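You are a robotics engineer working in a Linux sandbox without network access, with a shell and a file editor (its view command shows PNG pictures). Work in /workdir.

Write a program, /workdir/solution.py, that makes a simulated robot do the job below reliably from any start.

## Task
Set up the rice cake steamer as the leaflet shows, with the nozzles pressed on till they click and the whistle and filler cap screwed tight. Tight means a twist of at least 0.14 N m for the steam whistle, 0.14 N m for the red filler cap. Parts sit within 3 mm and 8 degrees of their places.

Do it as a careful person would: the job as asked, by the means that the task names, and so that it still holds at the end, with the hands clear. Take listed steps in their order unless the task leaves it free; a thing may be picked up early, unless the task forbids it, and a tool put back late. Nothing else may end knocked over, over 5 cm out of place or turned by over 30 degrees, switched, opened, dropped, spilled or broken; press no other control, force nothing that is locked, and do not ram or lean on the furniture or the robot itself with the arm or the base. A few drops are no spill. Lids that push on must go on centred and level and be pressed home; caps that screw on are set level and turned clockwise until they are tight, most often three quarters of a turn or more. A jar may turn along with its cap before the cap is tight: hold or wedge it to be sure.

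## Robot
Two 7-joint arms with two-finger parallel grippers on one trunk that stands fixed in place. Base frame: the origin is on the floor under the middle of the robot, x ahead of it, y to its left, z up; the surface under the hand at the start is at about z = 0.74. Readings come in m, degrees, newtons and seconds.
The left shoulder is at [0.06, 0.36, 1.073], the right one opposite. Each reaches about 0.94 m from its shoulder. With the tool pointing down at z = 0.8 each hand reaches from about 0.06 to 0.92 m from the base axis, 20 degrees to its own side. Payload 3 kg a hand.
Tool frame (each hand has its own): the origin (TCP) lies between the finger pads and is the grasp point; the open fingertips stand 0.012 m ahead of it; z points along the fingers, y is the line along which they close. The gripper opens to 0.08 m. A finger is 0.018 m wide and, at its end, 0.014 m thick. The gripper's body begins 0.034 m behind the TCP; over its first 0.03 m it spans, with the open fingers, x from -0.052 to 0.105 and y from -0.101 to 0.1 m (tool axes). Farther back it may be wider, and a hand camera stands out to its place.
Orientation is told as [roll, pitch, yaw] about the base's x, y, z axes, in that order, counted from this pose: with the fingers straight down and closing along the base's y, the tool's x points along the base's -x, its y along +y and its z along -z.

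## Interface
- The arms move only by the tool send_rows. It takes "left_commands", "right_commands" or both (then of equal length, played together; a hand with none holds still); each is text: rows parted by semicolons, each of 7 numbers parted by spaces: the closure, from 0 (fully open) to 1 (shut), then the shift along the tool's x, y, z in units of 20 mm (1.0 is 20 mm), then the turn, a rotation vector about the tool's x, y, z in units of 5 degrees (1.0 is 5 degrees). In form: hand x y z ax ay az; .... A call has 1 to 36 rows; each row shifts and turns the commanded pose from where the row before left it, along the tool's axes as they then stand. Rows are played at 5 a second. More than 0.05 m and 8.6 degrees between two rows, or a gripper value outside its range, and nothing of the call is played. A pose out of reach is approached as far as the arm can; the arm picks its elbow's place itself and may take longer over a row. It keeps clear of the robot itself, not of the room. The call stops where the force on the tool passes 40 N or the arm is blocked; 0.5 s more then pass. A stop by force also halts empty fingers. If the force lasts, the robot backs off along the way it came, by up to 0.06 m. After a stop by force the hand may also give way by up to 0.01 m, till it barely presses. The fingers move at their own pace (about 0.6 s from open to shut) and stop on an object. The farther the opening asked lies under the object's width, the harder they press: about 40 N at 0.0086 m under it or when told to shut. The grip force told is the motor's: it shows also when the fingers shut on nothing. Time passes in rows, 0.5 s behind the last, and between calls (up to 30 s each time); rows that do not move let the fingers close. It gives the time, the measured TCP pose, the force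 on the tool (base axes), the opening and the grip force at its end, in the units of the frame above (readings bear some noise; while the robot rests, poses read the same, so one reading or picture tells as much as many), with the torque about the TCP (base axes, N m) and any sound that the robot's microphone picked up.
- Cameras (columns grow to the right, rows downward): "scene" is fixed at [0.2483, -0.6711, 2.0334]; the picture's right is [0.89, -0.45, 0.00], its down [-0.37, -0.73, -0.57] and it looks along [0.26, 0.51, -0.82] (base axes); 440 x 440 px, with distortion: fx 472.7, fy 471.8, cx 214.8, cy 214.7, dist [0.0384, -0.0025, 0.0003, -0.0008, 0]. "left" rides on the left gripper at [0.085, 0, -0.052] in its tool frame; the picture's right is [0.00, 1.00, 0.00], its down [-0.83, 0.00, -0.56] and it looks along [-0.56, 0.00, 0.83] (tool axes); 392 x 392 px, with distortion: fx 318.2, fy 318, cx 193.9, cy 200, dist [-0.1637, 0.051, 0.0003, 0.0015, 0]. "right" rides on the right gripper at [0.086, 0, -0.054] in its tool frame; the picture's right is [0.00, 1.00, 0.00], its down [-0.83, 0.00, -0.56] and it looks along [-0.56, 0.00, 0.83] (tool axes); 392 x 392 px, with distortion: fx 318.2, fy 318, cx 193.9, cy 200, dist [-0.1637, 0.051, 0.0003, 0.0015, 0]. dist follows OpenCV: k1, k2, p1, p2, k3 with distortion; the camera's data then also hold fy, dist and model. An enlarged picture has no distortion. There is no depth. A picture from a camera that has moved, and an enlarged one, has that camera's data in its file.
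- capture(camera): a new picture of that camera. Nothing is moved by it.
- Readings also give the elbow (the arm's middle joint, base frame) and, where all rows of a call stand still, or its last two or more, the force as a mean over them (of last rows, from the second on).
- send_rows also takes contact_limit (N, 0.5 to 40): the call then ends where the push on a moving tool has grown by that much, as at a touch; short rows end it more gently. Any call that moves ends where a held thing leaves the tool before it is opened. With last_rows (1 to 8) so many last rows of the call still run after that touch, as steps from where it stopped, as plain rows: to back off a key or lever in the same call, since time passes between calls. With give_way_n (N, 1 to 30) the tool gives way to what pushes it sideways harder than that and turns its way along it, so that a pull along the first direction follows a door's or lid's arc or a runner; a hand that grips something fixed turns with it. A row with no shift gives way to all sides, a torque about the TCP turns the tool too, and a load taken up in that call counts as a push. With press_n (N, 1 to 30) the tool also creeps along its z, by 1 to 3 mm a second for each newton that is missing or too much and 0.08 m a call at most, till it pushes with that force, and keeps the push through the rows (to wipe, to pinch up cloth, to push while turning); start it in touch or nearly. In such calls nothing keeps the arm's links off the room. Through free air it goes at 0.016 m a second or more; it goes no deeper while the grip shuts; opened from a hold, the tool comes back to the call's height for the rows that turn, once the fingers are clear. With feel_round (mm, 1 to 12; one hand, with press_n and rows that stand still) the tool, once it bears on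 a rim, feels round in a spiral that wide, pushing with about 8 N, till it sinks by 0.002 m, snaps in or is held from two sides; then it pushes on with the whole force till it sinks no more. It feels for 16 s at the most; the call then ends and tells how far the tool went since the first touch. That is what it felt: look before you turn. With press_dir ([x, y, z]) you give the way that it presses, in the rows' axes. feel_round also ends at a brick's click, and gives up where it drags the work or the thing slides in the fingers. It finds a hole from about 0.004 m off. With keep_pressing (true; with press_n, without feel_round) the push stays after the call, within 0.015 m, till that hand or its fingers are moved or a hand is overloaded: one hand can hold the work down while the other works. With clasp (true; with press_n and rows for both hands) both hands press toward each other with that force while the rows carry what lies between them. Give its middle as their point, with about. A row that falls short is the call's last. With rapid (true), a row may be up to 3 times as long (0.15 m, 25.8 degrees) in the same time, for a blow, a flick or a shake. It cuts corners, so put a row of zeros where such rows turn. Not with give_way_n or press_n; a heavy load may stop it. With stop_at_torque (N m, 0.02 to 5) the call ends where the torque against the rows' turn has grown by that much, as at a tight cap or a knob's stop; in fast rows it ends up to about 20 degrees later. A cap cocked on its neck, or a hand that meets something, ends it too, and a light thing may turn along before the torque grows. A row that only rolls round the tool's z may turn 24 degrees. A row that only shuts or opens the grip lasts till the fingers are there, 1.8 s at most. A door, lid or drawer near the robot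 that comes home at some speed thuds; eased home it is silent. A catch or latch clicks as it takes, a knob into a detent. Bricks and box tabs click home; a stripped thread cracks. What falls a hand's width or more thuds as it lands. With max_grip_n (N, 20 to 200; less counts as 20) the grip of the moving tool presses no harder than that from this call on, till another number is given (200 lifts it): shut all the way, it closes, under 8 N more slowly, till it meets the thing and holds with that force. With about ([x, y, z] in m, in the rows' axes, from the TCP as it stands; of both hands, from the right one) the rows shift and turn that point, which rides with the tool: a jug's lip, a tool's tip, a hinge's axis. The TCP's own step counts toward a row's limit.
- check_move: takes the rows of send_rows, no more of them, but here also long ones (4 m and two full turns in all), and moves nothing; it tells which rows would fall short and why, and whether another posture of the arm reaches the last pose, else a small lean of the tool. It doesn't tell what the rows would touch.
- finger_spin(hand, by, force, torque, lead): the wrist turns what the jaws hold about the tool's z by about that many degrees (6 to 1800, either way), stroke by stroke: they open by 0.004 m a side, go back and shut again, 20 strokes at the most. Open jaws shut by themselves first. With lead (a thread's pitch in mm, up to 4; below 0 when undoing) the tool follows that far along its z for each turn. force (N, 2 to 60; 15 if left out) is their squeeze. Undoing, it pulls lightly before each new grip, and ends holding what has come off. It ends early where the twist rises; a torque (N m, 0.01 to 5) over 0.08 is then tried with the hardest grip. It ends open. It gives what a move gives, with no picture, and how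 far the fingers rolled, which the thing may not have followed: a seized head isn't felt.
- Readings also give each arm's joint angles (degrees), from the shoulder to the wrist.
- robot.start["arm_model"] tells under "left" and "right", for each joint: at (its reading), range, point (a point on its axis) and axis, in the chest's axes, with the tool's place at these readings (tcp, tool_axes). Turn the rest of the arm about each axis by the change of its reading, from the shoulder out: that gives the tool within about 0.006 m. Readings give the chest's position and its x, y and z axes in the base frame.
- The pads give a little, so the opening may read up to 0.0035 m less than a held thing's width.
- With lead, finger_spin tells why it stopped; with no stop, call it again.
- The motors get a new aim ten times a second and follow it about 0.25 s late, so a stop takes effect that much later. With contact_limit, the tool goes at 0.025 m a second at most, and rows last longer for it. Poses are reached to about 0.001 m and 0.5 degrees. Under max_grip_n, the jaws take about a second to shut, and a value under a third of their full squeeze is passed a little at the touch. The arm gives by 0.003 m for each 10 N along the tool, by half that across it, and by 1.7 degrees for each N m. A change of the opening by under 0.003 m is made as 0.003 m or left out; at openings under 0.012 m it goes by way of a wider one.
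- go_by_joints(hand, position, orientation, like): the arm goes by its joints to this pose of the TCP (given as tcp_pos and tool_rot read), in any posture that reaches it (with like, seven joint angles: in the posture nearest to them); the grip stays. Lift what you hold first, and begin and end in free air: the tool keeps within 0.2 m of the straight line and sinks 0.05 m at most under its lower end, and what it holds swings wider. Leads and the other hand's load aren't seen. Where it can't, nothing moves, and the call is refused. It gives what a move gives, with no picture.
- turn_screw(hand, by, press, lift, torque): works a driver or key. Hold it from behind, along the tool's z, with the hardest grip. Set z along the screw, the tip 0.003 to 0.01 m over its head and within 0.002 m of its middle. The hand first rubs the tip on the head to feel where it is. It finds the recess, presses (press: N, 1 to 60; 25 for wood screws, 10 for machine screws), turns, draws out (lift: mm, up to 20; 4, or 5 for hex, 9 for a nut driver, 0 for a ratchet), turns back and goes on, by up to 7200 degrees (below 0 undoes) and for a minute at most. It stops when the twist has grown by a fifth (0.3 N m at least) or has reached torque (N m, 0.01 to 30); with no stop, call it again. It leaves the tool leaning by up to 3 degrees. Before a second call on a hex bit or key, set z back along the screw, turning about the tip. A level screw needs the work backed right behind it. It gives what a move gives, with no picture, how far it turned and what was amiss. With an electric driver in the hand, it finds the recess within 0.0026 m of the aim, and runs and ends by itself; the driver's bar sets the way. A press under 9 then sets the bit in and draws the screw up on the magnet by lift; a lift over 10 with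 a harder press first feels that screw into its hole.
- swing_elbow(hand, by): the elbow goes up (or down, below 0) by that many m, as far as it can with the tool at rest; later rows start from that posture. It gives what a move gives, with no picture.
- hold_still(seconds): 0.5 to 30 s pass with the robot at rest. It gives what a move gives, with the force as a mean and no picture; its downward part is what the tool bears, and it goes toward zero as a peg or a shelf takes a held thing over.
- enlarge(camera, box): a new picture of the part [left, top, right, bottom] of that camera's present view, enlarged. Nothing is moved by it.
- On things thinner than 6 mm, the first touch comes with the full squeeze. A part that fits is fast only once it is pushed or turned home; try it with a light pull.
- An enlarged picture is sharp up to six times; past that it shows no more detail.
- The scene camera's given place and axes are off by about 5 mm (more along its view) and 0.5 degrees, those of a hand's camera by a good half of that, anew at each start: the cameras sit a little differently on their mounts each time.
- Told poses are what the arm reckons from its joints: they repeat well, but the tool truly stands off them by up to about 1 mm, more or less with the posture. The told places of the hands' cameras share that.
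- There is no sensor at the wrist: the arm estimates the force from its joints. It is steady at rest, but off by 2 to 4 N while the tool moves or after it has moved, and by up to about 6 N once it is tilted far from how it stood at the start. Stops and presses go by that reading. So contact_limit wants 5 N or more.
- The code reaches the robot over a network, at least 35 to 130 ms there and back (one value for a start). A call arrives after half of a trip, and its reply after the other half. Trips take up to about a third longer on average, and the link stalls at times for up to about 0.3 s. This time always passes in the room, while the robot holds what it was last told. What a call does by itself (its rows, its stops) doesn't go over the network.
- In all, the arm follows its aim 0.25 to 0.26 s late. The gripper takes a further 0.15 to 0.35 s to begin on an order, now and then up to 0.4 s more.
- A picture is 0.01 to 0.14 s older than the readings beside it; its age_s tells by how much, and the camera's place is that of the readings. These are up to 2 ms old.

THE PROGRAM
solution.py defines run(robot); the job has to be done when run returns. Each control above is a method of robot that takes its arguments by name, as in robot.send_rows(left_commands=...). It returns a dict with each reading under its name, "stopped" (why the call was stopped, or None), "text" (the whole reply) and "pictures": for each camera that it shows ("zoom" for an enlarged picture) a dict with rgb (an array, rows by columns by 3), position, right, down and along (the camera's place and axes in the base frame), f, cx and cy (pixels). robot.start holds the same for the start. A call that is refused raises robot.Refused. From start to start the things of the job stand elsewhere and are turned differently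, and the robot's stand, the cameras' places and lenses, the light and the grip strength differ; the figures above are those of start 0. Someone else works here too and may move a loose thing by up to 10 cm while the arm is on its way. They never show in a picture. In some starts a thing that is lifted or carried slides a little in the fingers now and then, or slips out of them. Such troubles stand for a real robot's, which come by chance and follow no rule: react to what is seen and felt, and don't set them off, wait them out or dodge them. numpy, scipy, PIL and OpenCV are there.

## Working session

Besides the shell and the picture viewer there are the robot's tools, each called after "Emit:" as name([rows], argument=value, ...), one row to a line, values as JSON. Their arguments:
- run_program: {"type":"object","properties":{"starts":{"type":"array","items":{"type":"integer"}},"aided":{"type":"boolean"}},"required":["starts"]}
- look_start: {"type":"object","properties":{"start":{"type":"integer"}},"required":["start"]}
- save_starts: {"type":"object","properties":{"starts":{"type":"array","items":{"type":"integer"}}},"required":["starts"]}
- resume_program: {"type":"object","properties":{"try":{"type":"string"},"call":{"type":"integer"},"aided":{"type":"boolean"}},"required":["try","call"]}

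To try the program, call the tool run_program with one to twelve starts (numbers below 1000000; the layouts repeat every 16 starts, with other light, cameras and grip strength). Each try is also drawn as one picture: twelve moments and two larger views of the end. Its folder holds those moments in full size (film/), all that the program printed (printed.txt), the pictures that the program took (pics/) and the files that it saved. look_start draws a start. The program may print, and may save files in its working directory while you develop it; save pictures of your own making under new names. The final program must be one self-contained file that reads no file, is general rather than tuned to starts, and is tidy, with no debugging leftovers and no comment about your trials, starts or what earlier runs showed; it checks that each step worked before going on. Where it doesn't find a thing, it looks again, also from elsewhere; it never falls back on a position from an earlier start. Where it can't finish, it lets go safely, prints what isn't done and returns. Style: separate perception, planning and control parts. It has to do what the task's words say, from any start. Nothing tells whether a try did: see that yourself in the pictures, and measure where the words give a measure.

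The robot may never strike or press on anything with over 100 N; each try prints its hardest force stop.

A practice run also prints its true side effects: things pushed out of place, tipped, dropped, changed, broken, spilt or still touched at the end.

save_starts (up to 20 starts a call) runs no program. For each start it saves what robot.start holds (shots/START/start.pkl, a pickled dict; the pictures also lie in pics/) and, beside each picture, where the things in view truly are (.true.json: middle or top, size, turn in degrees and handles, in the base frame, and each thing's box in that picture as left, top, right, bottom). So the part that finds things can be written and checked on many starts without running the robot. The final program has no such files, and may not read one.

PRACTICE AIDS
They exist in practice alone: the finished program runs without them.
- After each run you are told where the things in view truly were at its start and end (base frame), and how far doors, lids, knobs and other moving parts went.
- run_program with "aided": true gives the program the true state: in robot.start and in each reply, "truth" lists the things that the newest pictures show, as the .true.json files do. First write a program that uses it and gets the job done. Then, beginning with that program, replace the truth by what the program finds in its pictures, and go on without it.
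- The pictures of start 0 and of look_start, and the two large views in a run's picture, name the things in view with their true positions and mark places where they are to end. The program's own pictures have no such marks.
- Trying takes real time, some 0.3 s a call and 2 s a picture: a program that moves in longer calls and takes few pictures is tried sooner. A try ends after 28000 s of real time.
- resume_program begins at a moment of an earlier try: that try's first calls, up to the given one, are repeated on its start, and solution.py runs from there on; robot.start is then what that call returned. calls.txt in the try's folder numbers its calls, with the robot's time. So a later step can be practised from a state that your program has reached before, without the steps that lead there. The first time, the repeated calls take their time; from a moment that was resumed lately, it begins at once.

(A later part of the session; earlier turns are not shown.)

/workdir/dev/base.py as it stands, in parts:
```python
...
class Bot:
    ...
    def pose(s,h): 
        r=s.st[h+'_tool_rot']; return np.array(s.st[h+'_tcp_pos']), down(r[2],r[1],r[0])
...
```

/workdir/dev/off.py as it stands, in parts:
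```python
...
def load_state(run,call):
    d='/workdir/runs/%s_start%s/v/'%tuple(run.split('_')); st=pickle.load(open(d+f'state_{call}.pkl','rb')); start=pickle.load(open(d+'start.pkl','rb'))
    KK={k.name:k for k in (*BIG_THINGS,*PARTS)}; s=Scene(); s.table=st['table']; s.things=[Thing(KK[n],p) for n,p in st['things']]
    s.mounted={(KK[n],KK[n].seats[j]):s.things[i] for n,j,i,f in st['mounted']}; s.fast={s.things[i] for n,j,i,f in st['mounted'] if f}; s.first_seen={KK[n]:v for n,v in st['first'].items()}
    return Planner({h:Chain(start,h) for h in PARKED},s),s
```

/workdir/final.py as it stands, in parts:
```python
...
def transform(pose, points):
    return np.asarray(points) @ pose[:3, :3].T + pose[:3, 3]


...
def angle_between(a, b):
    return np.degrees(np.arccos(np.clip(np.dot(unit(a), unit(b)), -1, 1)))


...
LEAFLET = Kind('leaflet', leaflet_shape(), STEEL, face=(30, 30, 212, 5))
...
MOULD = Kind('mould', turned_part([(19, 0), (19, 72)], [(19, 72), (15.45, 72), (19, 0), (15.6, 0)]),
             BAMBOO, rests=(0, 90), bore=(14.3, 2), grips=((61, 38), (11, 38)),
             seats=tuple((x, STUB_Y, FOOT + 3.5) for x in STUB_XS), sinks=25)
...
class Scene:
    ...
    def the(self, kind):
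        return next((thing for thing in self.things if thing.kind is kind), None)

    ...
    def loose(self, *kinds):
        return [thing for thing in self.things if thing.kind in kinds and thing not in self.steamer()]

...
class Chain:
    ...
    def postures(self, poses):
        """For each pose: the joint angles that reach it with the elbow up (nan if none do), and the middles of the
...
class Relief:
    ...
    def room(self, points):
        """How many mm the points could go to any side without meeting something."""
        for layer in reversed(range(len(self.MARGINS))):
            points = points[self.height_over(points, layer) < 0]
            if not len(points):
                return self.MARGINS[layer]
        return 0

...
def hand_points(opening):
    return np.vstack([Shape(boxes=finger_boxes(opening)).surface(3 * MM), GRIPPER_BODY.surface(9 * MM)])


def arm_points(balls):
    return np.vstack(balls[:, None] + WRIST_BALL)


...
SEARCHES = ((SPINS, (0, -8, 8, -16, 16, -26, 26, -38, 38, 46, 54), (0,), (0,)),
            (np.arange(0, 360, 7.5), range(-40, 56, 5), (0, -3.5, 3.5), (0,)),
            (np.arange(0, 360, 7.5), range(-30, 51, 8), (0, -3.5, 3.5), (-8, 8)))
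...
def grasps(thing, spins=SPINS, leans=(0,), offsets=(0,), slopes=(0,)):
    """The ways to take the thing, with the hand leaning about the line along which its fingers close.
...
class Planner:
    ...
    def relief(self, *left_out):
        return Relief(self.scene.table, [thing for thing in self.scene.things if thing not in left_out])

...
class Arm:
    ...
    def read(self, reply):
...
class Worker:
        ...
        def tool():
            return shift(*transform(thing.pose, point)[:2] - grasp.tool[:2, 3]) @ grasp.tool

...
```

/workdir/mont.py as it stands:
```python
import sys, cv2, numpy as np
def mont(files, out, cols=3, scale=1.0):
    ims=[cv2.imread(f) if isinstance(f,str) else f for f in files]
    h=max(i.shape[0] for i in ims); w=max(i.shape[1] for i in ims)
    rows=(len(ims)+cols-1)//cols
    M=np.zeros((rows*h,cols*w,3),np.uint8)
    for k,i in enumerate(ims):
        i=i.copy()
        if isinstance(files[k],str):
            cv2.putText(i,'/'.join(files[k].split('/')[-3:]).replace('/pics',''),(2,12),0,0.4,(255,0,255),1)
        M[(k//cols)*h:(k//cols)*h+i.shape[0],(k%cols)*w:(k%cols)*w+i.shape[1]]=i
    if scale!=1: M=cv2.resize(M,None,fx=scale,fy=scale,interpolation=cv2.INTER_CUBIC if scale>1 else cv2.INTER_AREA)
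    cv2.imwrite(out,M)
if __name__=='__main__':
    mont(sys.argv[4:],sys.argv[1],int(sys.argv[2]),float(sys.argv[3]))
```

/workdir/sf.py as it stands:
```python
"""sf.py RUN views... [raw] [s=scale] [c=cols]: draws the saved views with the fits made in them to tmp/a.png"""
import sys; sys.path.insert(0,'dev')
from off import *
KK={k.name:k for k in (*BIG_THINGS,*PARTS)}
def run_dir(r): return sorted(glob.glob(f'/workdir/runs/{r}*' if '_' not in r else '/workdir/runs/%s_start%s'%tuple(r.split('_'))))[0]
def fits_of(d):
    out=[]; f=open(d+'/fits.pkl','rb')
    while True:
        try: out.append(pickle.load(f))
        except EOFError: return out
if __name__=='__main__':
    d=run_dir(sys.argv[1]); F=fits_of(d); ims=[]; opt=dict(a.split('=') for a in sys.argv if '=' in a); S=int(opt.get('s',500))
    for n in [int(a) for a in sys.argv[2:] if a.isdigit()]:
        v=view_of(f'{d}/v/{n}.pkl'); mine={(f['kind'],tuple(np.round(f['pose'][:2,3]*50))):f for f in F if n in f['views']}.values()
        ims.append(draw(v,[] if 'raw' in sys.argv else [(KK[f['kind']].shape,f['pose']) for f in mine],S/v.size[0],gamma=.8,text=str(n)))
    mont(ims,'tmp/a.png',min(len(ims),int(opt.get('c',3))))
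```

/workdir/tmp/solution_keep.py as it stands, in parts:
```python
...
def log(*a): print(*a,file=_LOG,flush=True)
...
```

View /workdir/runs/027_start65/film.png

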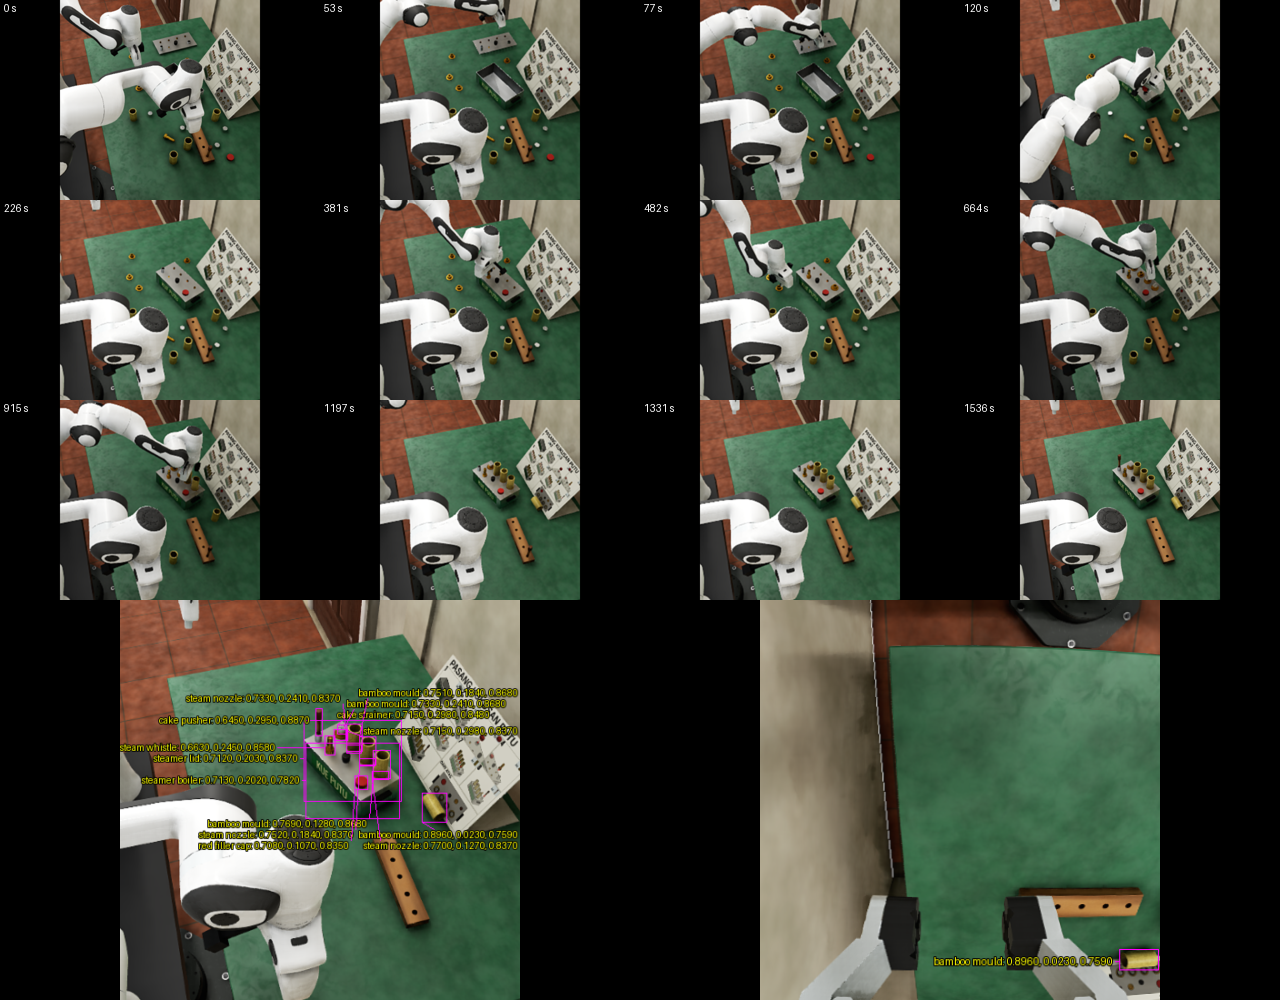

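```bash
cd /workdir && cat src/12_kinds.py; cat dev/off.py
```

```text
@dataclass(eq=False)
class Kind:
    """A sort of thing. Its frame has z up along its axis and the origin under its foot. Given in mm."""
    name: str
    shape: Shape
    tint: tuple
    face: tuple = ()            # big things: (x, half length, half width, z) of what shows from above
    rests: tuple = (0,)         # the tilts in which it can lie on a level surface
    bore: tuple = ()            # (radius, height) of an edge in its foot, if both ends have the same outline
    sway: float = 10            # the tilt from which it comes back to standing; 0 if it needs a holder
    leans: bool = False         # whether it can stand aslant in a holder or on a thread
    grips: tuple = ()           # (height, width) of the places where the pads can hold it
    grip_axis: tuple = (0, 0)
    seats: tuple = ()           # (x, y, z) of its places, on the lid or (the lid's own) on the boiler
    sinks: float = 0            # how far it goes down from meeting its place to being home
    enters: float = 6           # under which height over its home it must first bear, if it has gone in
    fixing: str = 'set'         # 'set', 'press' or 'screw'
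    travel: float = 0           # how far it goes down in being pressed or screwed on
    pitch: float = 0            # of its thread


@dataclass(eq=False)
class Thing:
    kind: Kind
    pose: np.ndarray

    @property
    def body(self):
        return self.kind.shape, self.pose

    @property
    def middle(self):
        return transform(self.pose, self.kind.shape.middle)

    @property
    def bottom(self):
        return transform(self.pose, self.kind.shape.corners)[:, 2].min()

    @property
    def flipped(self):
        return self.pose @ shift(*2 * self.kind.shape.middle) @ turn(X, 180)


def resting(shape, tilt):
    """The pose in which the body, tilted about y, lies on the plane z = 0 with its middle over the origin."""
    pose = turn(Y, tilt)
    return shift(*-transform(pose, shape.middle)[:2], -transform(pose, shape.corners)[:, 2].min()) @ pose


def lid_shape():
    stubs = [(x, STUB_Y) for x in STUB_XS]
    posts = [(stub, [(5.8, 0), (5.8, 6.8), (4.3, 8.7)]) for stub in stubs]
    posts += [(KNOB, [(9, 0), (11.7, 12), (11.7, 22), (9.5, 25)]),
              (NECK, [(11.55, 0), (11.55, 10), (10.3, 11.5)]),
              (TUBE, [(9.65, 0), (9.65, 30.1)]),
              (STUD, [(3.5, 0), (3.5, 8.5), (2.5, 10)])]
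    rings = [(stub, z, r) for stub in stubs for z, r in ((0, 5.6), (8.7, 3.8))]
    rings += [(NECK, 0, 11.55), (NECK, 11.5, 9.8), (TUBE, 0, 9.65), (TUBE, 30.1, 9.65), (TUBE, 30.1, 7.45),
              (KNOB, 23.5, 11)]
    return Shape(cones=[cone for at, profile in posts for cone in lathe([(r, PLATE + z) for r, z in profile], *at)],
                 boxes=[(-134, 134, -69, 69, SKIRT, PLATE), (-128, 128, -63, 63, 0, SKIRT)],
                 rings=[(*at, PLATE + z, r) for at, z, r in rings],
                 lines=rectangle(134, 69, PLATE, 2))


def leaflet_shape():
    """A folded card: its face rises from the front edge at x = 0, and a prop stands behind it."""
    slope = np.tan(np.radians(60))
    steps = [(x, x + 12, -210, 210, max(x * slope - 10, 0), 5 + x * slope) for x in range(0, 165, 6)]
    sides = [(0, y, 5, 165, y, 5 + 165 * slope) for y in (-210, 210)]
    return Shape(boxes=[*steps, (165, 215, -210, 210, 0, 290), (10, 215, -210, 210, 0, 4)],
                 lines=[(0, -210, 5, 0, 210, 5), *sides])


def turned_part(profile, rings, dots=None):
    return Shape(lathe(profile), rings=[(0, 0, z, r) for r, z in rings], dots=dots)


# Tints: the lowest and highest log(green / red), log(green / blue) and brightness.
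GREEN = ((0.25, 0.0, 0), (2.0, 2.0, 1))
STEEL = ((-0.22, -0.3, 0), (0.2, 0.3, 1))
SILVER = ((-0.2, -0.25, 0.27), (0.2, 0.3, 1))
BRASS = ((-0.8, 0.68, 0.12), (0.15, 4.0, 1))
BAMBOO = ((-0.35, 0.35, 0.08), (0.15, 1.4, 1))
WOOD = ((-0.8, 0.2, 0.08), (-0.19, 0.95, 1))
RED = ((-4.0, -0.3, 0.15), (-0.8, 0.5, 1))
TINTS = (GREEN, STEEL, SILVER, BRASS, BAMBOO, WOOD, RED)
TABLE_HUE = (0.47, 0.36)        # the first two of these for the table in plain light

TABLE_Z = 0.74
SKIRT, PLATE, FOOT = 8, 10.3, 11.1      # heights on the lid: its rim's underside, its top, the feet of its parts
STUB_XS, STUB_Y = (-90, -30, 30, 90), -32
KNOB, NECK, STUD, TUBE = (0, 18), (-90, 33), (55, 33), (108, 36)
RACK_HOLES = (-100, -50, 0, 50, 100)

BOILER = Kind('boiler', tint=STEEL, face=(0, 132, 67, 85), shape=Shape(
    boxes=[(-132, 132, -67, 67, 0, 85), (-148, 148, -30, 30, 55, 75)],
    lines=rectangle(132, 67, 85, 6) + rectangle(129, 64, 85, 6)))
RACK = Kind('rack', tint=WOOD, face=(0, 125, 28, 24), shape=Shape(
    boxes=[(-125, 125, -28, 28, 0, 24)], lines=rectangle(125, 28, 24, 2),
    rings=[(x, 0, 24, 5.9) for x in RACK_HOLES]))
LEAFLET = Kind('leaflet', leaflet_shape(), STEEL, face=(30, 30, 212, 5))
LID = Kind('lid', lid_shape(), STEEL, face=(0, 134, 69, PLATE),
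           grips=((25, 23.4),), grip_axis=KNOB, seats=((0, 0, 85 - SKIRT),), sinks=SKIRT, enters=3.5)
CAP = Kind('filler cap',
           turned_part([(16.5, 0), (17.1, 1), (17.1, 13), (16.2, 14.2)], [(16.2, 14.2), (16.5, 0), (12.3, 0)]),
           RED, rests=(0, 90, 180), bore=(12.3, 0), sway=30, grips=((11, 34.2), (5, 34.2)),
           seats=((*NECK, FOOT),), sinks=10.5, enters=8, fixing='screw', travel=4, pitch=2)
WHISTLE = Kind('whistle',
               turned_part([(12.4, 0), (12.4, 12.1), (7.35, 12.1), (7.35, 56.1), (4, 60)],
                           [(12.3, 0), (12.3, 12.1), (4, 60), (7.35, 56.1), (4.3, 0)]),
               BRASS, rests=(0, 96.5), leans=True, grips=((44, 14.7),),
               seats=((*STUD, FOOT),), sinks=9, enters=7.5, fixing='screw', travel=3.5, pitch=1.2)
NOZZLE = Kind('nozzle',
              turned_part([(21, 0), (21, 3.5), (13.5, 3.5), (13.5, 15.5), (12.4, 18.5)],
                          [(21, 0), (21, 3.5), (12.4, 18.5), (7.4, 18.5), (7.4, 0)]),
              BRASS, rests=(0, 120, 180), sway=45, grips=((13.8, 27), (17.5, 27), (2, 42)),
              seats=tuple((x, STUB_Y, FOOT) for x in STUB_XS), sinks=8, enters=8, fixing='press', travel=5.5)
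STRAINER = Kind('strainer',
                turned_part([(4.6, 0), (5.7, 1.5), (5.7, 7), (12.8, 7), (12.8, 14), (11.8, 17)],
                            [(11.8, 17), (12.8, 7), (4.6, 0)], dots=(17, 9.2, 12)),
                SILVER, rests=(0, 41, 90, 180), grips=((15, 25.6), (10, 25.6)),
                seats=tuple((x, STUB_Y, FOOT + 11.5) for x in STUB_XS), sinks=7)
MOULD = Kind('mould', turned_part([(19, 0), (19, 72)], [(19, 72), (15.45, 72), (19, 0), (15.6, 0)]),
             BAMBOO, rests=(0, 90), bore=(14.3, 2), grips=((61, 38), (11, 38)),
             seats=tuple((x, STUB_Y, FOOT + 3.5) for x in STUB_XS), sinks=25)
PUSHER = Kind('pusher',
              turned_part([(4, 0), (5.45, 2), (5.45, 86), (7.5, 86), (8.9, 89), (8.9, 116), (7.5, 118)],
                          [(8.6, 116.7), (8.35, 87.8), (5.45, 2)]),
              WOOD, rests=(0, 88), sway=0, leans=True, grips=((104, 17.8),), seats=((*TUBE, FOOT),), sinks=29)
# A loose lid lies on the table or on the boiler's rim, or is propped up at an end or a side.
LID_RESTS = [np.eye(4), shift(z=81 * MM)] + [
    shift(z=half * MM * np.sin(np.radians(tilt))) @ turn(axis, sign * tilt)
    for axis, half, tilt in ((Y, 128, 6), (X, 63, 12), (Y, 128, 22), (Y, 128, 32), (X, 63, 45)) for sign in (-1, 1)]
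# How a mounted lid is raised and tilted if a side or an end of it comes up onto the boiler's rim.
LID_RIDES = [shift(z=SKIRT / 2 * MM) @ turn(axis, tilt) for axis, tilt in ((X, -3.6), (X, 3.6), (Y, -1.8), (Y, 1.8))]
BIG_THINGS = (LEAFLET, LID, BOILER, RACK)
PARTS = (CAP, WHISTLE, NOZZLE, STRAINER, MOULD, PUSHER)
STEPS = [(kind, seat) for kind in (LID, *PARTS) for seat in kind.seats]     # in the leaflet's order

FULL_OPENING = 0.08
PAD_MIDDLE = 3.5 * MM
FINGERS_DOWN = turn(Y, 180)
NOMINAL_MOUNT = shift(0.0862, 0, -0.0543) @ turn(Y, -34.23) @ turn(Z, 90)
PICTURE_SIZE = 392
PAD_BOXES = ((0, 262, 120, 382), (272, 262, 392, 382))     # where the open pads show in the hand's picture


def finger_boxes(opening):
    half = opening / 2 / MM
    return [(-x, x, *sorted((side * (half + y0), side * (half + y1))), z0, z1) for side in (-1, 1)
            for x, y0, y1, z0, z1 in ((9, 0, 14.5, -6, 12.3), (10, 7, 21, -14, -5), (11, 10, 27, -40, -13))]


def pad_edges(opening):
    """The edges of the finger pads in the tool's frame."""
    half = opening / 2 / MM
    edges = [(8.75, 9.4, -5, 8.75, 9.4, 9), (-8.75, 1, -5.18, -8.75, 6.5, -5.18), (8.75, 1, 9.89, 8.75, 7.5, 9.89),
             (8, 8, -5.6, -8, 8, -5.6), (8.75, 1, -5.1, 8.75, 6.5, -5.1)]
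    return Shape(boxes=[(-0.1, 0.1) * 3], lines=[(x0, side * (half + y0), z0, x1, side * (half + y1), z1)
                                                 for side in (-1, 1) for x0, y0, z0, x1, y1, z1 in edges])


GRIPPER_BODY = Shape(boxes=[(-22, 22, -102, 102, -100, -33), (-31, 31, -45, 45, -100, -70),
                            (-53, -20, -18, 18, -84, -44), (-38, 38, -86, 0, -155, -108), (-6, 6, 0, 104, -128, -100),
                            (72, 112, -16, 16, -76, -56), (78, 106, -16, 16, -82, -50), (82, 100, -16, 16, -86, -46),
                            (20, 60, -16, 16, -108, -72), (55, 90, -16, 16, -96, -60)],
                     cones=lathe([(47, -268), (47, -100)]))
WRIST_BALL = 0.07 * np.array([      # the lower half of a ball as thick as the arm
    (x, y, -np.sqrt(1 - x * x - y * y))
    for x, y in itertools.product(np.linspace(-0.99, 0.99, 11), repeat=2) if x * x + y * y < 1])
"""Offline helpers: load the sources into one namespace, load recorded pictures, draw fits."""
import glob, pickle, sys, time, json
sys.path.insert(0,'/workdir')
from mont import mont
import types
_m=types.ModuleType('sol'); sys.modules['sol']=_m
for _f in sorted(glob.glob('/workdir/src/*.py')): exec(compile(open(_f).read(),_f,'exec'),_m.__dict__)
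globals().update({k:v for k,v in _m.__dict__.items() if not k.startswith('__')}); sol=_m
np.set_printoptions(precision=3,suppress=True,linewidth=170)
NOM=np.eye(4); NOM[:3,3]=[.0862,0,-.0543]; _a=np.radians(34.23); NOM[:3,:3]=np.array([[0,1,0],[-np.cos(_a),0,-np.sin(_a)],[-np.sin(_a),0,np.cos(_a)]]).T
def load(pattern):
    out=[]
    for f in sorted(glob.glob(pattern)):
        z=pickle.load(open(f,'rb')); z['file']=f
        if 'tcp' in z and 'tool' not in z:
            T=np.eye(4); T[:3,3],T[:3,:3]=z['tcp']; z['tool']=T
        out.append(z)
    return out
def draw(view,items,scale=2,others=(),gamma=1,text=''):
    im=cv2.resize(np.uint8(255*(view.rgb[:,:,::-1]/255.)**gamma),None,fx=scale,fy=scale,interpolation=cv2.INTER_CUBIC)
    for shape,pose in items:
        t=Trace(shape,pose,view,others)
        if len(t.points)<4: continue
        o,c=t.matches(pose,.0005)
        for p,ok in zip(t.pixels(pose),(c>0)&(abs(o)<max(.00045/t.pixel,1))):
            cv2.circle(im,tuple(int(v) for v in np.rint(((p+.5)*scale-.5)*8)),8,(255,255,0) if ok else (255,0,255),-1,cv2.LINE_AA,3)
    if text: cv2.putText(im,text,(3,14),0,.45,(255,255,255),1,cv2.LINE_AA)
    return im
def view_of(d):
    if isinstance(d,str): d=pickle.load(open(d,'rb'))
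    return View(dict(d,rgb=cv2.imdecode(d['png'],1)[:,:,::-1]),d['camera'],[(Shape(boxes=b),p) for b,p in d['blockers']])
def survey_views(s): return [view_of(f) for f in sorted(glob.glob(f'/workdir/data/{s}/v_*.pkl'))]
def load_state(run,call):
    d='/workdir/runs/%s_start%s/v/'%tuple(run.split('_')); st=pickle.load(open(d+f'state_{call}.pkl','rb')); start=pickle.load(open(d+'start.pkl','rb'))
    KK={k.name:k for k in (*BIG_THINGS,*PARTS)}; s=Scene(); s.table=st['table']; s.things=[Thing(KK[n],p) for n,p in st['things']]
    s.mounted={(KK[n],KK[n].seats[j]):s.things[i] for n,j,i,f in st['mounted']}; s.fast={s.things[i] for n,j,i,f in st['mounted'] if f}; s.first_seen={KK[n]:v for n,v in st['first'].items()}
    return Planner({h:Chain(start,h) for h in PARKED},s),s
```

```bash
cd /workdir && export OMP_NUM_THREADS=1 OPENBLAS_NUM_THREADS=1 && cat > t34.py <<'E'
from sf import *
pl,sc=load_state('027_65',809)
m=sc.loose(MOULD)[0]; print(m.middle, m.pose[:3,2], sc.the(LEAFLET).pose)
rel=pl.relief(m)
for si,search in enumerate(SEARCHES):
    opts=list(grasps(m,*search)); rooms=[rel.room(transform(g.tool,hand_points(g.opening))) for g in opts]
    print(si,len(opts),sum(r>0 for r in rooms))
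    for g,r in zip(opts,rooms):
        if r and si<2:
            out=[]
            for side,ch in pl.chains.items():
                a,b=ch.postures(g.tool[None]); a=a[0]
                out.append((side,np.round(a),rel.room(arm_points(b[0]))))
            print(round(g.width,3),r,g.tool[:3,3],g.tool[:3,2],round(angle_between(g.tool[:3,2],-Z)),'camx',g.tool[:3,0].round(1),*[o for o in out if np.isfinite(o[1]).all()])
E
python3 t34.py | cut -c1-260 | head -70
```

```text
[0.896 0.024 0.759] [-0.035  0.999  0.   ] [[ 0.999 -0.036  0.     0.907]
 [ 0.036  0.999  0.     0.126]
 [ 0.     0.     1.     0.74 ]
 [ 0.     0.     0.     1.   ]]
0 102 18
0.072 7 [0.896 0.024 0.778] [ 0.  0. -1.] 0 camx [-1. -0. -0.]
0.072 12 [0.895 0.024 0.778] [ 0.139  0.005 -0.99 ] 8 camx [-1.  -0.  -0.1]
0.072 12 [0.895 0.024 0.778] [ 0.275  0.01  -0.961] 16 camx [-1.  -0.  -0.3]
0.072 12 [0.894 0.024 0.777] [ 0.438  0.016 -0.899] 26 camx [-0.9 -0.  -0.4]
0.072 7 [0.894 0.024 0.777] [ 0.615  0.022 -0.788] 38 camx [-0.8 -0.  -0.6]
0.072 12 [0.885 0.024 0.773] [ 0.  0. -1.] 0 camx [-1. -0. -0.]
0.072 12 [0.884 0.024 0.773] [ 0.139  0.005 -0.99 ] 8 camx [-1.  -0.  -0.1]
0.072 4 [0.885 0.024 0.773] [-0.139 -0.005 -0.99 ] 8 camx [-1.  -0.   0.1]
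0.072 12 [0.884 0.024 0.773] [ 0.275  0.01  -0.961] 16 camx [-1.  -0.  -0.3]
0.072 12 [0.883 0.024 0.773] [ 0.438  0.016 -0.899] 26 camx [-0.9 -0.  -0.4]
0.072 4 [0.906 0.024 0.773] [ 0.139  0.005 -0.99 ] 8 camx [-1.  -0.  -0.1]
0.072 2 [0.906 0.024 0.773] [ 0.275  0.01  -0.961] 16 camx [-1.  -0.  -0.3]
0.072 2 [0.905 0.024 0.773] [ 0.438  0.016 -0.899] 26 camx [-0.9 -0.  -0.4]
0.072 4 [0.904 0.024 0.773] [ 0.615  0.022 -0.788] 38 camx [-0.8 -0.  -0.6]
0.072 7 [0.894 0.024 0.777] [ 0.438  0.016 -0.899] 26 camx [0.9 0.  0.4]
0.072 4 [0.894 0.024 0.777] [ 0.615  0.022 -0.788] 38 camx [0.8 0.  0.6]
0.072 4 [0.904 0.024 0.773] [ 0.615  0.022 -0.788] 38 camx [0.8 0.  0.6]
0.072 4 [0.883 0.024 0.773] [ 0.438  0.016 -0.899] 26 camx [0.9 0.  0.4]
1 556 107
0.072 2 [0.894 0.024 0.777] [ 0.642  0.023 -0.766] 40 camx [-0.8 -0.  -0.6]
0.072 4 [0.897 0.024 0.777] [ 0.642  0.023 -0.766] 40 camx [-0.8 -0.  -0.6]
0.072 7 [0.894 0.024 0.777] [ 0.573  0.02  -0.819] 35 camx [-0.8 -0.  -0.6]
0.072 12 [0.897 0.024 0.777] [ 0.573  0.02  -0.819] 35 camx [-0.8 -0.  -0.6]
0.072 7 [0.89  0.024 0.777] [ 0.573  0.02  -0.819] 35 camx [-0.8 -0.  -0.6]
0.072 12 [0.894 0.024 0.777] [ 0.5    0.018 -0.866] 30 camx [-0.9 -0.  -0.5]
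0.072 12 [0.898 0.024 0.777] [ 0.5    0.018 -0.866] 30 camx [-0.9 -0.  -0.5]
0.072 12 [0.891 0.024 0.777] [ 0.5    0.018 -0.866] 30 camx [-0.9 -0.  -0.5]
0.072 12 [0.894 0.024 0.777] [ 0.422  0.015 -0.906] 25 camx [-0.9 -0.  -0.4]
0.072 12 [0.898 0.024 0.777] [ 0.422  0.015 -0.906] 25 camx [-0.9 -0.  -0.4]
0.072 12 [0.891 0.024 0.777] [ 0.422  0.015 -0.906] 25 camx [-0.9 -0.  -0.4]
0.072 12 [0.895 0.024 0.778] [ 0.342  0.012 -0.94 ] 20 camx [-0.9 -0.  -0.3]
0.072 12 [0.898 0.024 0.778] [ 0.342  0.012 -0.94 ] 20 camx [-0.9 -0.  -0.3]
0.072 12 [0.891 0.024 0.778] [ 0.342  0.012 -0.94 ] 20 camx [-0.9 -0.  -0.3]
0.072 12 [0.895 0.024 0.778] [ 0.259  0.009 -0.966] 15 camx [-1.  -0.  -0.3]
0.072 12 [0.898 0.024 0.778] [ 0.259  0.009 -0.966] 15 camx [-1.  -0.  -0.3]
0.072 12 [0.891 0.024 0.778] [ 0.259  0.009 -0.966] 15 camx [-1.  -0.  -0.3]
0.072 12 [0.895 0.024 0.778] [ 0.174  0.006 -0.985] 10 camx [-1.  -0.  -0.2]
0.072 12 [0.899 0.024 0.778] [ 0.174  0.006 -0.985] 10 camx [-1.  -0.  -0.2]
0.072 12 [0.892 0.024 0.778] [ 0.174  0.006 -0.985] 10 camx [-1.  -0.  -0.2]
0.072 12 [0.895 0.024 0.778] [ 0.087  0.003 -0.996] 5 camx [-1.  -0.  -0.1]
0.072 7 [0.899 0.024 0.778] [ 0.087  0.003 -0.996] 5 camx [-1.  -0.  -0.1]
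0.072 12 [0.892 0.024 0.778] [ 0.087  0.003 -0.996] 5 camx [-1.  -0.  -0.1]
0.072 7 [0.896 0.024 0.778] [ 0.  0. -1.] 0 camx [-1. -0. -0.]
0.072 4 [0.899 0.024 0.778] [ 0.  0. -1.] 0 camx [-1. -0. -0.]
0.072 12 [0.892 0.024 0.778] [ 0.  0. -1.] 0 camx [-1. -0. -0.]
0.072 1 [0.893 0.024 0.778] [-0.087 -0.003 -0.996] 5 camx [-1.  -0.   0.1]
0.072 1 [0.883 0.024 0.773] [ 0.573  0.02  -0.819] 35 camx [-0.8 -0.  -0.6]
0.072 4 [0.886 0.024 0.773] [ 0.573  0.02  -0.819] 35 camx [-0.8 -0.  -0.6]
0.072 4 [0.883 0.024 0.773] [ 0.5    0.018 -0.866] 30 camx [-0.9 -0.  -0.5]
0.072 7 [0.887 0.024 0.773] [ 0.5    0.018 -0.866] 30 camx [-0.9 -0.  -0.5]
0.072 2 [0.88  0.023 0.773] [ 0.5    0.018 -0.866] 30 camx [-0.9 -0.  -0.5]
0.072 12 [0.883 0.024 0.773] [ 0.422  0.015 -0.906] 25 camx [-0.9 -0.  -0.4]
0.072 12 [0.887 0.024 0.773] [ 0.422  0.015 -0.906] 25 camx [-0.9 -0.  -0.4]
0.072 7 [0.88  0.023 0.773] [ 0.422  0.015 -0.906] 25 camx [-0.9 -0.  -0.4]
0.072 12 [0.884 0.024 0.773] [ 0.342  0.012 -0.94 ] 20 camx [-0.9 -0.  -0.3]
0.072 12 [0.887 0.024 0.773] [ 0.342  0.012 -0.94 ] 20 camx [-0.9 -0.  -0.3]
0.072 12 [0.88  0.023 0.773] [ 0.342  0.012 -0.94 ] 20 camx [-0.9 -0.  -0.3]
0.072 12 [0.884 0.024 0.773] [ 0.259  0.009 -0.966] 15 camx [-1.  -0.  -0.3]
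0.072 12 [0.888 0.024 0.773] [ 0.259  0.009 -0.966] 15 camx [-1.  -0.  -0.3]
0.072 12 [0.881 0.023 0.773] [ 0.259  0.009 -0.966] 15 camx [-1.  -0.  -0.3]
0.072 12 [0.884 0.024 0.773] [ 0.174  0.006 -0.985] 10 camx [-1.  -0.  -0.2]
0.072 12 [0.888 0.024 0.773] [ 0.174  0.006 -0.985] 10 camx [-1.  -0.  -0.2]
0.072 12 [0.881 0.023 0.773] [ 0.174  0.006 -0.985] 10 camx [-1.  -0.  -0.2]
0.072 12 [0.885 0.024 0.773] [ 0.087  0.003 -0.996] 5 camx [-1.  -0.  -0.1]
0.072 12 [0.888 0.024 0.773] [ 0.087  0.003 -0.996] 5 camx [-1.  -0.  -0.1]
```

```bash
cd /workdir && sed -n '545,666p' runs/027_start65/log.txt | grep -vE "^ *#[0-9]+ t[0-9]+ (send|go_b).*w79|w80" | cut -c1-230 | head -70; cat tdrop.py | head -60
```

```text
STATE 591 mould 3 cpu 135 real 1439
  #592 t962 send l n8 [847.4 -54.8 963.9] [0.2, -38.0, -21.2] F [0.0, -1.1, 0.1] w48.0/0 
  #593 t964 go_b l n1 [847.3 -55.5 964.0] [0.2, -38.0, -21.2] F [0.9, 0.2, 1.2] w48.0/0  from [ 34  59 -10  57   5  26   6] to [30 58 -3 57 -4 26 11] [847.1 -55.2 963.9]
PLAN mould [848.8 -56.3 776.1] t0 mount left lean38 op47 c5.5/10.1
  #598 t970 send l n4 [847.2 -55.6 864.0] [0.2, -38.0, -21.2] F [0.8, -0.7, 0.3] w48.0/0 
  #599 t971 send l n2 [847.2 -55.7 864.2] [0.2, -38.0, -21.2] F [0.8, -0.8, 0.3] w48.0/0 
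    locate mould [116] s0.99 n341 [1.3 0.4 -0.6](-0.0 -0.1 -0.8)
  #601 t972 send l n2 [847.7 -55.1 843.3] [0.2, -37.9, -21.2] F [0.5, 0.0, 2.4] w48.0/0 
  #602 t974 send l n9 contact_limit=8 [848.0 -55.6 803.6] [0.2, -38.0, -21.3] F [0.0, -0.4, -0.2] w48.0/0 
    locate mould [117] s0.97 n236 [0.3 -0.4 -0.2](0.0 0.2 6.9)
    locate mould [116, 117] s0.97 n581 [0.2 -0.2 -0.2](-0.0 0.0 3.2)
  #604 t975 send l n2 contact_limit=8 [847.9 -55.6 803.6] [0.2, -38.0, -21.3] F [-0.1, -0.3, -0.2] w48.0/0 
  #605 t977 send l n2 [848.0 -55.6 803.6] [0.2, -38.0, -21.3] F [-0.1, -0.4, -0.1] w37.5/35 
  #606 t979 send l n5 [848.2 -54.9 833.9] [0.2, -38.1, -21.3] F [0.2, -0.2, 1.3] w35.6/34 
    locate_held mould [118] s0.99 n359 [10.0 0.8 18.5](-1.1 1.3 0.9)
  #608 t982 send l n25 [815.9 38.5 986.0] [0.1, -35.4, -33.6] F [0.0, -1.2, 1.6] w0.0/28 STOP:row 11: the held thing left the tool; the commanded pose is now the measured one heard: thud
TROUBLE do the left arm did not get through (stopped in row 11 (left hand): the held thing left the tool; the commanded pose is now the measured one)
  #609 t984 send l n5 [815.4 37.9 1046.2] [0.2, -35.5, -33.6] F [-0.2, -1.1, 1.6] w0.0/27 
STATE 609 stock cpu 144 real 1473
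  #610 t988 send l n17 [359.4 499.8 1169.8] [0.1, 10.0, 0.0] F [0.5, 0.2, 0.8] w0.0/27 
  #611 t989 go_b l n1 [359.6 499.9 1169.8] [0.2, 10.0, 0.0] F [0.5, 0.9, 0.6] w0.0/27  from [-19 -35  -2 136  -5  88 -20] to [-22 -35   0 136  -4  88 -22] [359.9 499.9 1170.0]
  #612 t990 send r n2 [360.4 -400.0 1170.3] [-0.3, 9.9, -0.3] F [0.4, 1.2, -0.9] w34.3/0 
  #613 t991 go_b r n1 [360.3 -399.9 1170.3] [-0.3, 9.9, -0.3] F [0.4, 1.0, -0.9] w34.3/0  from [ -7 -40   0 139  -1  90  -6] to [ -7 -40   0 139  -1  90  -6] [360.1 -400.0 1170.1]
    locate lid [119, 120, 121, 122, 123, 124, 125, 126] s0.88 n863 [0.6 -0.4 -0.0](-0.0 0.0 0.5)
SURVEY 119 126 missing [] changed ['mould [896.3 24.0 759.0] t90']
    seated review True strainer [128] s0.99 n116 [-0.2 -1.0 1.6](0.4 0.1 -0.0)
    seated review True mould [129] s1.00 n309 [-0.8 -0.4 -0.4](0.0 -0.1 -0.0)
    seated review True mould [130] s1.00 n270 [-0.8 -0.7 -0.3](0.1 -0.0 0.0)
    seated review True mould [131] s1.00 n262 [-0.5 -0.2 -0.4](0.2 0.0 0.0)
    seated review False mould [132] s0.31 n306 [-0.7 -2.1 0.1](-0.5 -0.8 -0.0)
    seated review False pusher [133] s0.12 n119 [2.6 0.5 -0.1](0.1 0.3 0.0)
STATE 671 mould 3 cpu 151 real 1526
PLAN lid [731.5 188.2 837.9] t0 slide left lean55 op32 c8.6/14.6
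  #679 t1068 send l n2 [712.6 180.3 905.2] [-0.1, 55.0, -137.9] F [-0.1, 0.3, -0.1] w32.8/0 
    locate lid [135] s0.85 n120 [-0.1 -0.5 -0.7](-0.0 -0.1 -0.0)
  #681 t1068 send l n2 [712.5 179.8 884.9] [-0.2, 55.1, -137.9] F [-0.1, -0.3, 0.4] w32.8/0 
  #682 t1071 send l n10 contact_limit=8 [712.4 179.3 844.7] [-0.2, 55.0, -137.9] F [0.0, 0.6, 0.7] w32.8/0 
    locate lid [136] s0.62 n50 [-0.5 -0.8 1.0](-0.1 0.1 -0.0)
    locate lid [135, 136] s0.78 n173 [-0.2 -0.0 0.1](0.0 -0.1 -0.0)
  #684 t1072 send l n2 contact_limit=8 [712.4 179.3 844.8] [-0.1, 55.0, -137.9] F [-0.1, 0.6, 0.6] w32.8/0 
  #685 t1074 send l n2 [711.4 179.3 844.7] [-0.2, 55.0, -137.9] F [0.0, -0.3, 0.8] w23.4/35 
  #686 t1076 send l n11 [693.2 196.5 845.1] [0.5, 55.0, -137.8] F [6.5, -7.5, 1.6] w23.4/35 
  #687 t1078 send l n2 [693.2 196.5 845.0] [0.5, 55.0, -137.8] F [1.1, 0.0, 0.2] w33.4/0 
  #688 t1079 send l n4 [691.7 200.7 904.8] [0.5, 55.0, -137.3] F [0.9, 0.1, 0.9] w33.4/0 
TROUBLE do no hand can get at the mould
  #689 t1082 send l n4 [691.4 200.9 965.1] [0.5, 54.9, -137.2] F [0.5, 0.7, 1.8] w33.4/0 
STATE 689 stock cpu 177 real 1629
  #690 t1088 send l n27 [360.8 500.2 1172.1] [0.0, 10.3, 0.0] F [0.9, -0.2, -0.5] w33.4/0 
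  #691 t1090 go_b l n1 [360.6 500.2 1171.2] [-0.1, 10.2, 0.2] F [-0.1, -0.3, 0.4] w33.4/0  from [ 18 -41 -30 134 -20  94  -2] to [-22 -35   0 135  -3  88 -22] [360.6 500.2 1171.6]
    locate lid [137, 138, 139, 140, 141, 142, 143, 144] s0.87 n888 [1.2 -5.7 -1.2](-0.0 0.2 -1.8)
SURVEY 137 144 missing [] changed ['nozzle [772.1 128.6 836.7] t0', 'nozzle [753.4 185.9 837.6] t0', 'nozzle [735.2 242.9 837.1] t0', 'nozzle [717.0 299.7 836.7] t0', 'strainer [771.8 128.2 846.7] t0', 'strainer [752.5 185.4 846.3
    seated review True strainer [146] s0.97 n117 [0.1 -1.8 2.0](0.2 0.9 0.0)
    seated review True mould [147] s1.00 n311 [-0.7 0.0 -0.3](-0.0 -0.1 0.0)
    seated review True mould [148] s0.99 n276 [-1.3 -0.6 -0.0](-0.0 0.4 -0.0)
    seated review True mould [149] s0.99 n249 [-0.6 -0.3 -0.3](0.2 -0.0 -0.0)
    seated review False mould [150] s0.27 n303 [-0.3 -2.7 -0.2](-0.0 -0.2 -0.0)
    seated review False pusher [151] s0.08 n118 [1.4 1.1 -0.0](-0.3 0.3 0.0)
    locate lid [137, 138, 139, 140, 141, 142, 143, 144, 152, 153, 154, 155, 156, 157, 158, 159] s0.85 n1200 [-0.9 -0.8 -1.8](-0.0 0.0 0.1)
SURVEY 137 159 missing [] changed []
    seated review True strainer [161] s0.98 n116 [0.3 -1.6 1.8](0.1 1.0 -0.0)
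    seated review True mould [162] s0.99 n311 [-0.7 0.1 -0.5](-0.0 -0.1 0.0)
    seated review True mould [163] s0.99 n276 [-1.2 -0.5 -0.2](-0.0 0.5 0.0)
    seated review True mould [164] s1.00 n248 [-0.5 -0.2 -0.4](0.2 0.1 -0.0)
    seated review False mould [165] s0.31 n303 [-0.3 -1.2 -0.0](-2.1 0.4 0.0)
    seated review False pusher [166] s0.08 n118 [1.9 1.2 -0.0](-0.7 0.8 -0.0)
STATE 809 mould 3 cpu 192 real 1736
TROUBLE do no hand can get at the mould
STATE 810 stock cpu 194 real 1741
"""tdrop.py seed n [kinds]: planner dry runs for parts dropped near or on the steamer"""
from t13 import *
import os
def setup(rng,kind,tilt,onlid):
    s=int(rng.integers(16,32)); chains,sc=scene_of(s); pl=Planner(chains,sc)
    nseat=int(rng.integers(len(kind.seats))); step=(kind,kind.seats[-1])
    for k,seat in STEPS[:STEPS.index(step)]:
        t=sc.loose(k)[0]; t.pose=sc.place(k,seat)@turn(Z,180*rng.integers(2)); sc.mount(t,seat,True)
    t=sc.loose(kind)[0]; B=sc.the(BOILER).pose; put=[o for o in sc.things if o is not t]
    if kind is PUSHER and tilt==0: tilt=88
    for _ in range(3000):
        xy=rng.uniform(-1,1,2)*((.12,.058) if onlid else (.24,.16))
        t.pose=shift(*transform(B,[*xy,0])[:2],.74+(.0873 if onlid else 0))@turn(Z,rng.uniform(0,360))@resting(kind.shape,tilt)
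        P=transform(t.pose,kind.shape.surface(.003))+.0005*Z
        if not onlid: P=np.vstack([P,np.c_[P[:,:2],np.full(len(P),.75)]])
        if all(o.kind.shape.distance(transform(inverse(o.pose),P)).min()>0 for o in put): return s,pl,sc,t,step[1]
def attempt(pl,sc,t,seat):
    out=[]
    for n in range(7):
        p=pl.next_transfer([t],seat)
        if not p.thing: return False,out+['NONE']
        if p.ending=='slide': out.append('SLIDE'); sc.move(p.thing,p.goals[0]); continue
        g=p.goals[0]; out.append('%s%s %s l%.0f w%.0f %.1f'%(p.thing.kind.name[:4],{'mount':'','set down':'>t%.0f'%tilt_of(g)}.get(p.ending,' '+p.ending),p.grasp.side[0],180-tilt_of(p.grasp.tool),p.grasp.width*1e3,p.grasp.cost))
        if p.ending=='mount': return True,out
        p.thing.pose=come_to_rest(p.thing.kind,g) if p.ending=='set down' else g
    return False,out+['LOOP']
CASES=[(k,r,on) for k in PARTS for r in k.rests for on in (0,1) if not(k is PUSHER and (r==0 or on))]
def case(seed):
    rng=np.random.default_rng(seed); k,r,on=CASES[seed%100]; return setup(rng,k,r,on)
if __name__=='__main__':
  for rep in map(int,sys.argv[1:]):
    for i,(k,r,on) in enumerate(CASES):
        seed=rep*100+i; c=case(seed)
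        if not c: continue
        s,pl,sc,t,seat=c; loc=transform(inverse(sc.the(LID).pose),t.middle)[:2]*1e3; t0=time.process_time()
        ok,out=attempt(pl,sc,t,seat); print('OK ' if ok else 'BAD',seed,k.name,r,'lid' if on else 'table',np.int32(loc),'%.0fs'%(time.process_time()-t0),' | '.join(out),flush=True)
```

```bash
cd /workdir && cat > t35.py <<'E'
import glob,re,numpy as np
rows=[]
for d in sorted(glob.glob('runs/0*')):
    if int(d[5:8])<12: continue
    try: L=open(d+'/log.txt').read().splitlines()
    except: continue
    idx=[i for i,l in enumerate(L) if l.startswith('PLAN')]+[len(L)]
    for a,b in zip(idx,idx[1:]):
        seg=L[a:b]; kind=L[a].split('[')[0][5:]
        ev=[]; big=False; w0=None
        for l in seg:
            if l.startswith(('TROUBLE','STATE')): ev.append(l[:60] if l[0]=='T' else ''); break
            m=re.search(r'locate_held .*s([\d.]+) n\d+ \[(.*)\]\((.*)\)',l)
            if m:
                v=np.array(m[2].split(),float); r=np.array(m[3].split(),float); ev.append('H%.0f/%.0f'%(np.linalg.norm(v),np.linalg.norm(r[:2]))); big|=np.linalg.norm(v)>4
            m=re.search(r' ([\d.]+)\] \[.* w([\d.]+)/(\d+)',l)
            if m and int(m[3])>10:
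                w=float(m[2])
                if w0 is None or abs(w-w0)>0.35: ev.append('w%.1f'%w); w0=w
            if 'left the tool' in l and '#' in l: ev.append('DROP z%.0f'%(float(m[1])-740)); big=True
        if big: print(d[5:],kind,re.search(r'lean\d+',L[a])[0] if 'lean' in L[a] else '',' '.join(ev)[:110])
E
python3 t35.py
```

```text
016_start16 nozzle  lean0 w26.2 H0/1 w0.0 DROP z88 TROUBLE do the left arm did not get where it was sent (stopp
016_start18 mould  lean0 w37.4 H0/0 w0.0 DROP z141 TROUBLE do the left arm did not get where it was sent (stopp
017_start33 nozzle  lean0 w26.2 H0/0 w0.0 DROP z142 TROUBLE do the left arm did not get where it was sent (stopp
017_start33 nozzle  lean0 w26.2 H0/1 w0.0 DROP z145 TROUBLE do the left arm did not get where it was sent (stopp
017_start39 mould  lean0 w38.0 DROP z95 TROUBLE do the right arm did not get where it was sent (stop
017_start39 mould  lean0 w38.0 H0/0 w0.0 DROP z90 TROUBLE do the right arm did not get where it was sent (stop
017_start44 strainer  lean31 w24.2 H5/7 H0/0
018_start35 whistle  lean30 w13.8 H11/1 H0/0 w14.8 
018_start36 nozzle  lean0 w25.8 H0/0 w0.0 DROP z72 TROUBLE do the right arm did not get through (stopped in row
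018_start40 whistle  lean40 w13.6 H7/1 H0/1 w14.7 
018_start41 pusher  lean4 w17.7 w16.5 H1/1 H0/1 H0/1 H11/8 H4/7 H0/0 
018_start45 mould  lean0 w37.7 H0/0 DROP z196 TROUBLE do the right arm did not get through (stopped in row
018_start62 nozzle  lean0 w25.8 H1/0 H4/0 
018_start62 mould  lean0 w37.8 H0/0 w0.0 DROP z123 TROUBLE do the left arm did not get through (stopped in row 
019_start36 filler cap  lean26 w31.6 H0/0 H11/18
019_start36 pusher  lean15 w16.5 DROP z16 H11/1 H0/0 
019_start45 filler cap  lean0 w31.8 H1/0 w0.0 DROP z51 TROUBLE do the left arm did not get through (stopped in row 
020_start34 nozzle  lean46 w25.4 H6/0 H0/0 
020_start36 nozzle  lean46 w25.2 H5/2 H0/0 
020_start36 mould  lean0 w37.9 H1/0 w0.0 DROP z133 TROUBLE do the right arm did not get through (stopped in row
021_start49 mould  lean0 w37.8 H0/0 w0.0 DROP z125 TROUBLE do the left arm did not get through (stopped in row 
021_start49 mould  lean38 w37.5 w35.4 H21/2 H0/0 
021_start50 pusher  lean0 w17.5 H4/4 H0/0 
021_start51 filler cap  lean8 w31.4 H6/24 TROUBLE do the filler cap cannot be set in as it is held
021_start51 whistle  lean30 w13.7 H11/0 H0/0 w14.9 
021_start51 mould  lean0 w37.9 w0.0 DROP z95 TROUBLE do the left arm did not get through (stopped in row 
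021_start53 lid  lean0 w23.2 H1/0 H7/0 
021_start53 whistle  lean43 w13.0 H7/1 H0/1 w13.5 w15.0 
021_start54 nozzle  lean0 w26.3 H0/0 w0.0 DROP z65 TROUBLE do the left arm did not get through (stopped in row 
022_start56 whistle  lean40 w13.4 H11/1 H0/1 w14.9 
022_start56 nozzle  lean8 w26.0 w0.0 DROP z51 TROUBLE do the right arm did not get through (stopped in row
022_start56 mould  lean0 w38.0 H0/0 w0.0 DROP z127 TROUBLE do the left arm did not get through (stopped in row 
022_start58 filler cap  lean0 w31.9 H0/1 DROP z86 TROUBLE do the right arm did not get through (stopped in row
022_start75 nozzle  lean0 w26.2 H1/0 w0.0 DROP z104 TROUBLE do the left arm did not get through (stopped in row 
022_start78 whistle  lean5 w13.7 H4/0 H0/0
022_start78 whistle  lean26 w13.9 H0/0 w0.0 DROP z130 TROUBLE do the left arm did not get through (stopped in row 
027_start65 lid  lean8 w23.4 H2/0 w23.0 H5/0 
027_start65 whistle  lean16 w13.9 H7/7 H0/0
027_start65 mould  lean38 w37.5 w35.6 H21/2 w0.0 DROP z246 TROUBLE do the left arm did not get through (stopped in row 
027_start65 pusher  lean26 w17.7 H5/0 H0/0 
027_start67 whistle  lean30 w13.8 H10/0 H0/0 w15.0 
027_start71 whistle  lean46 w13.6 H11/1 H10/0 w14.9 
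```

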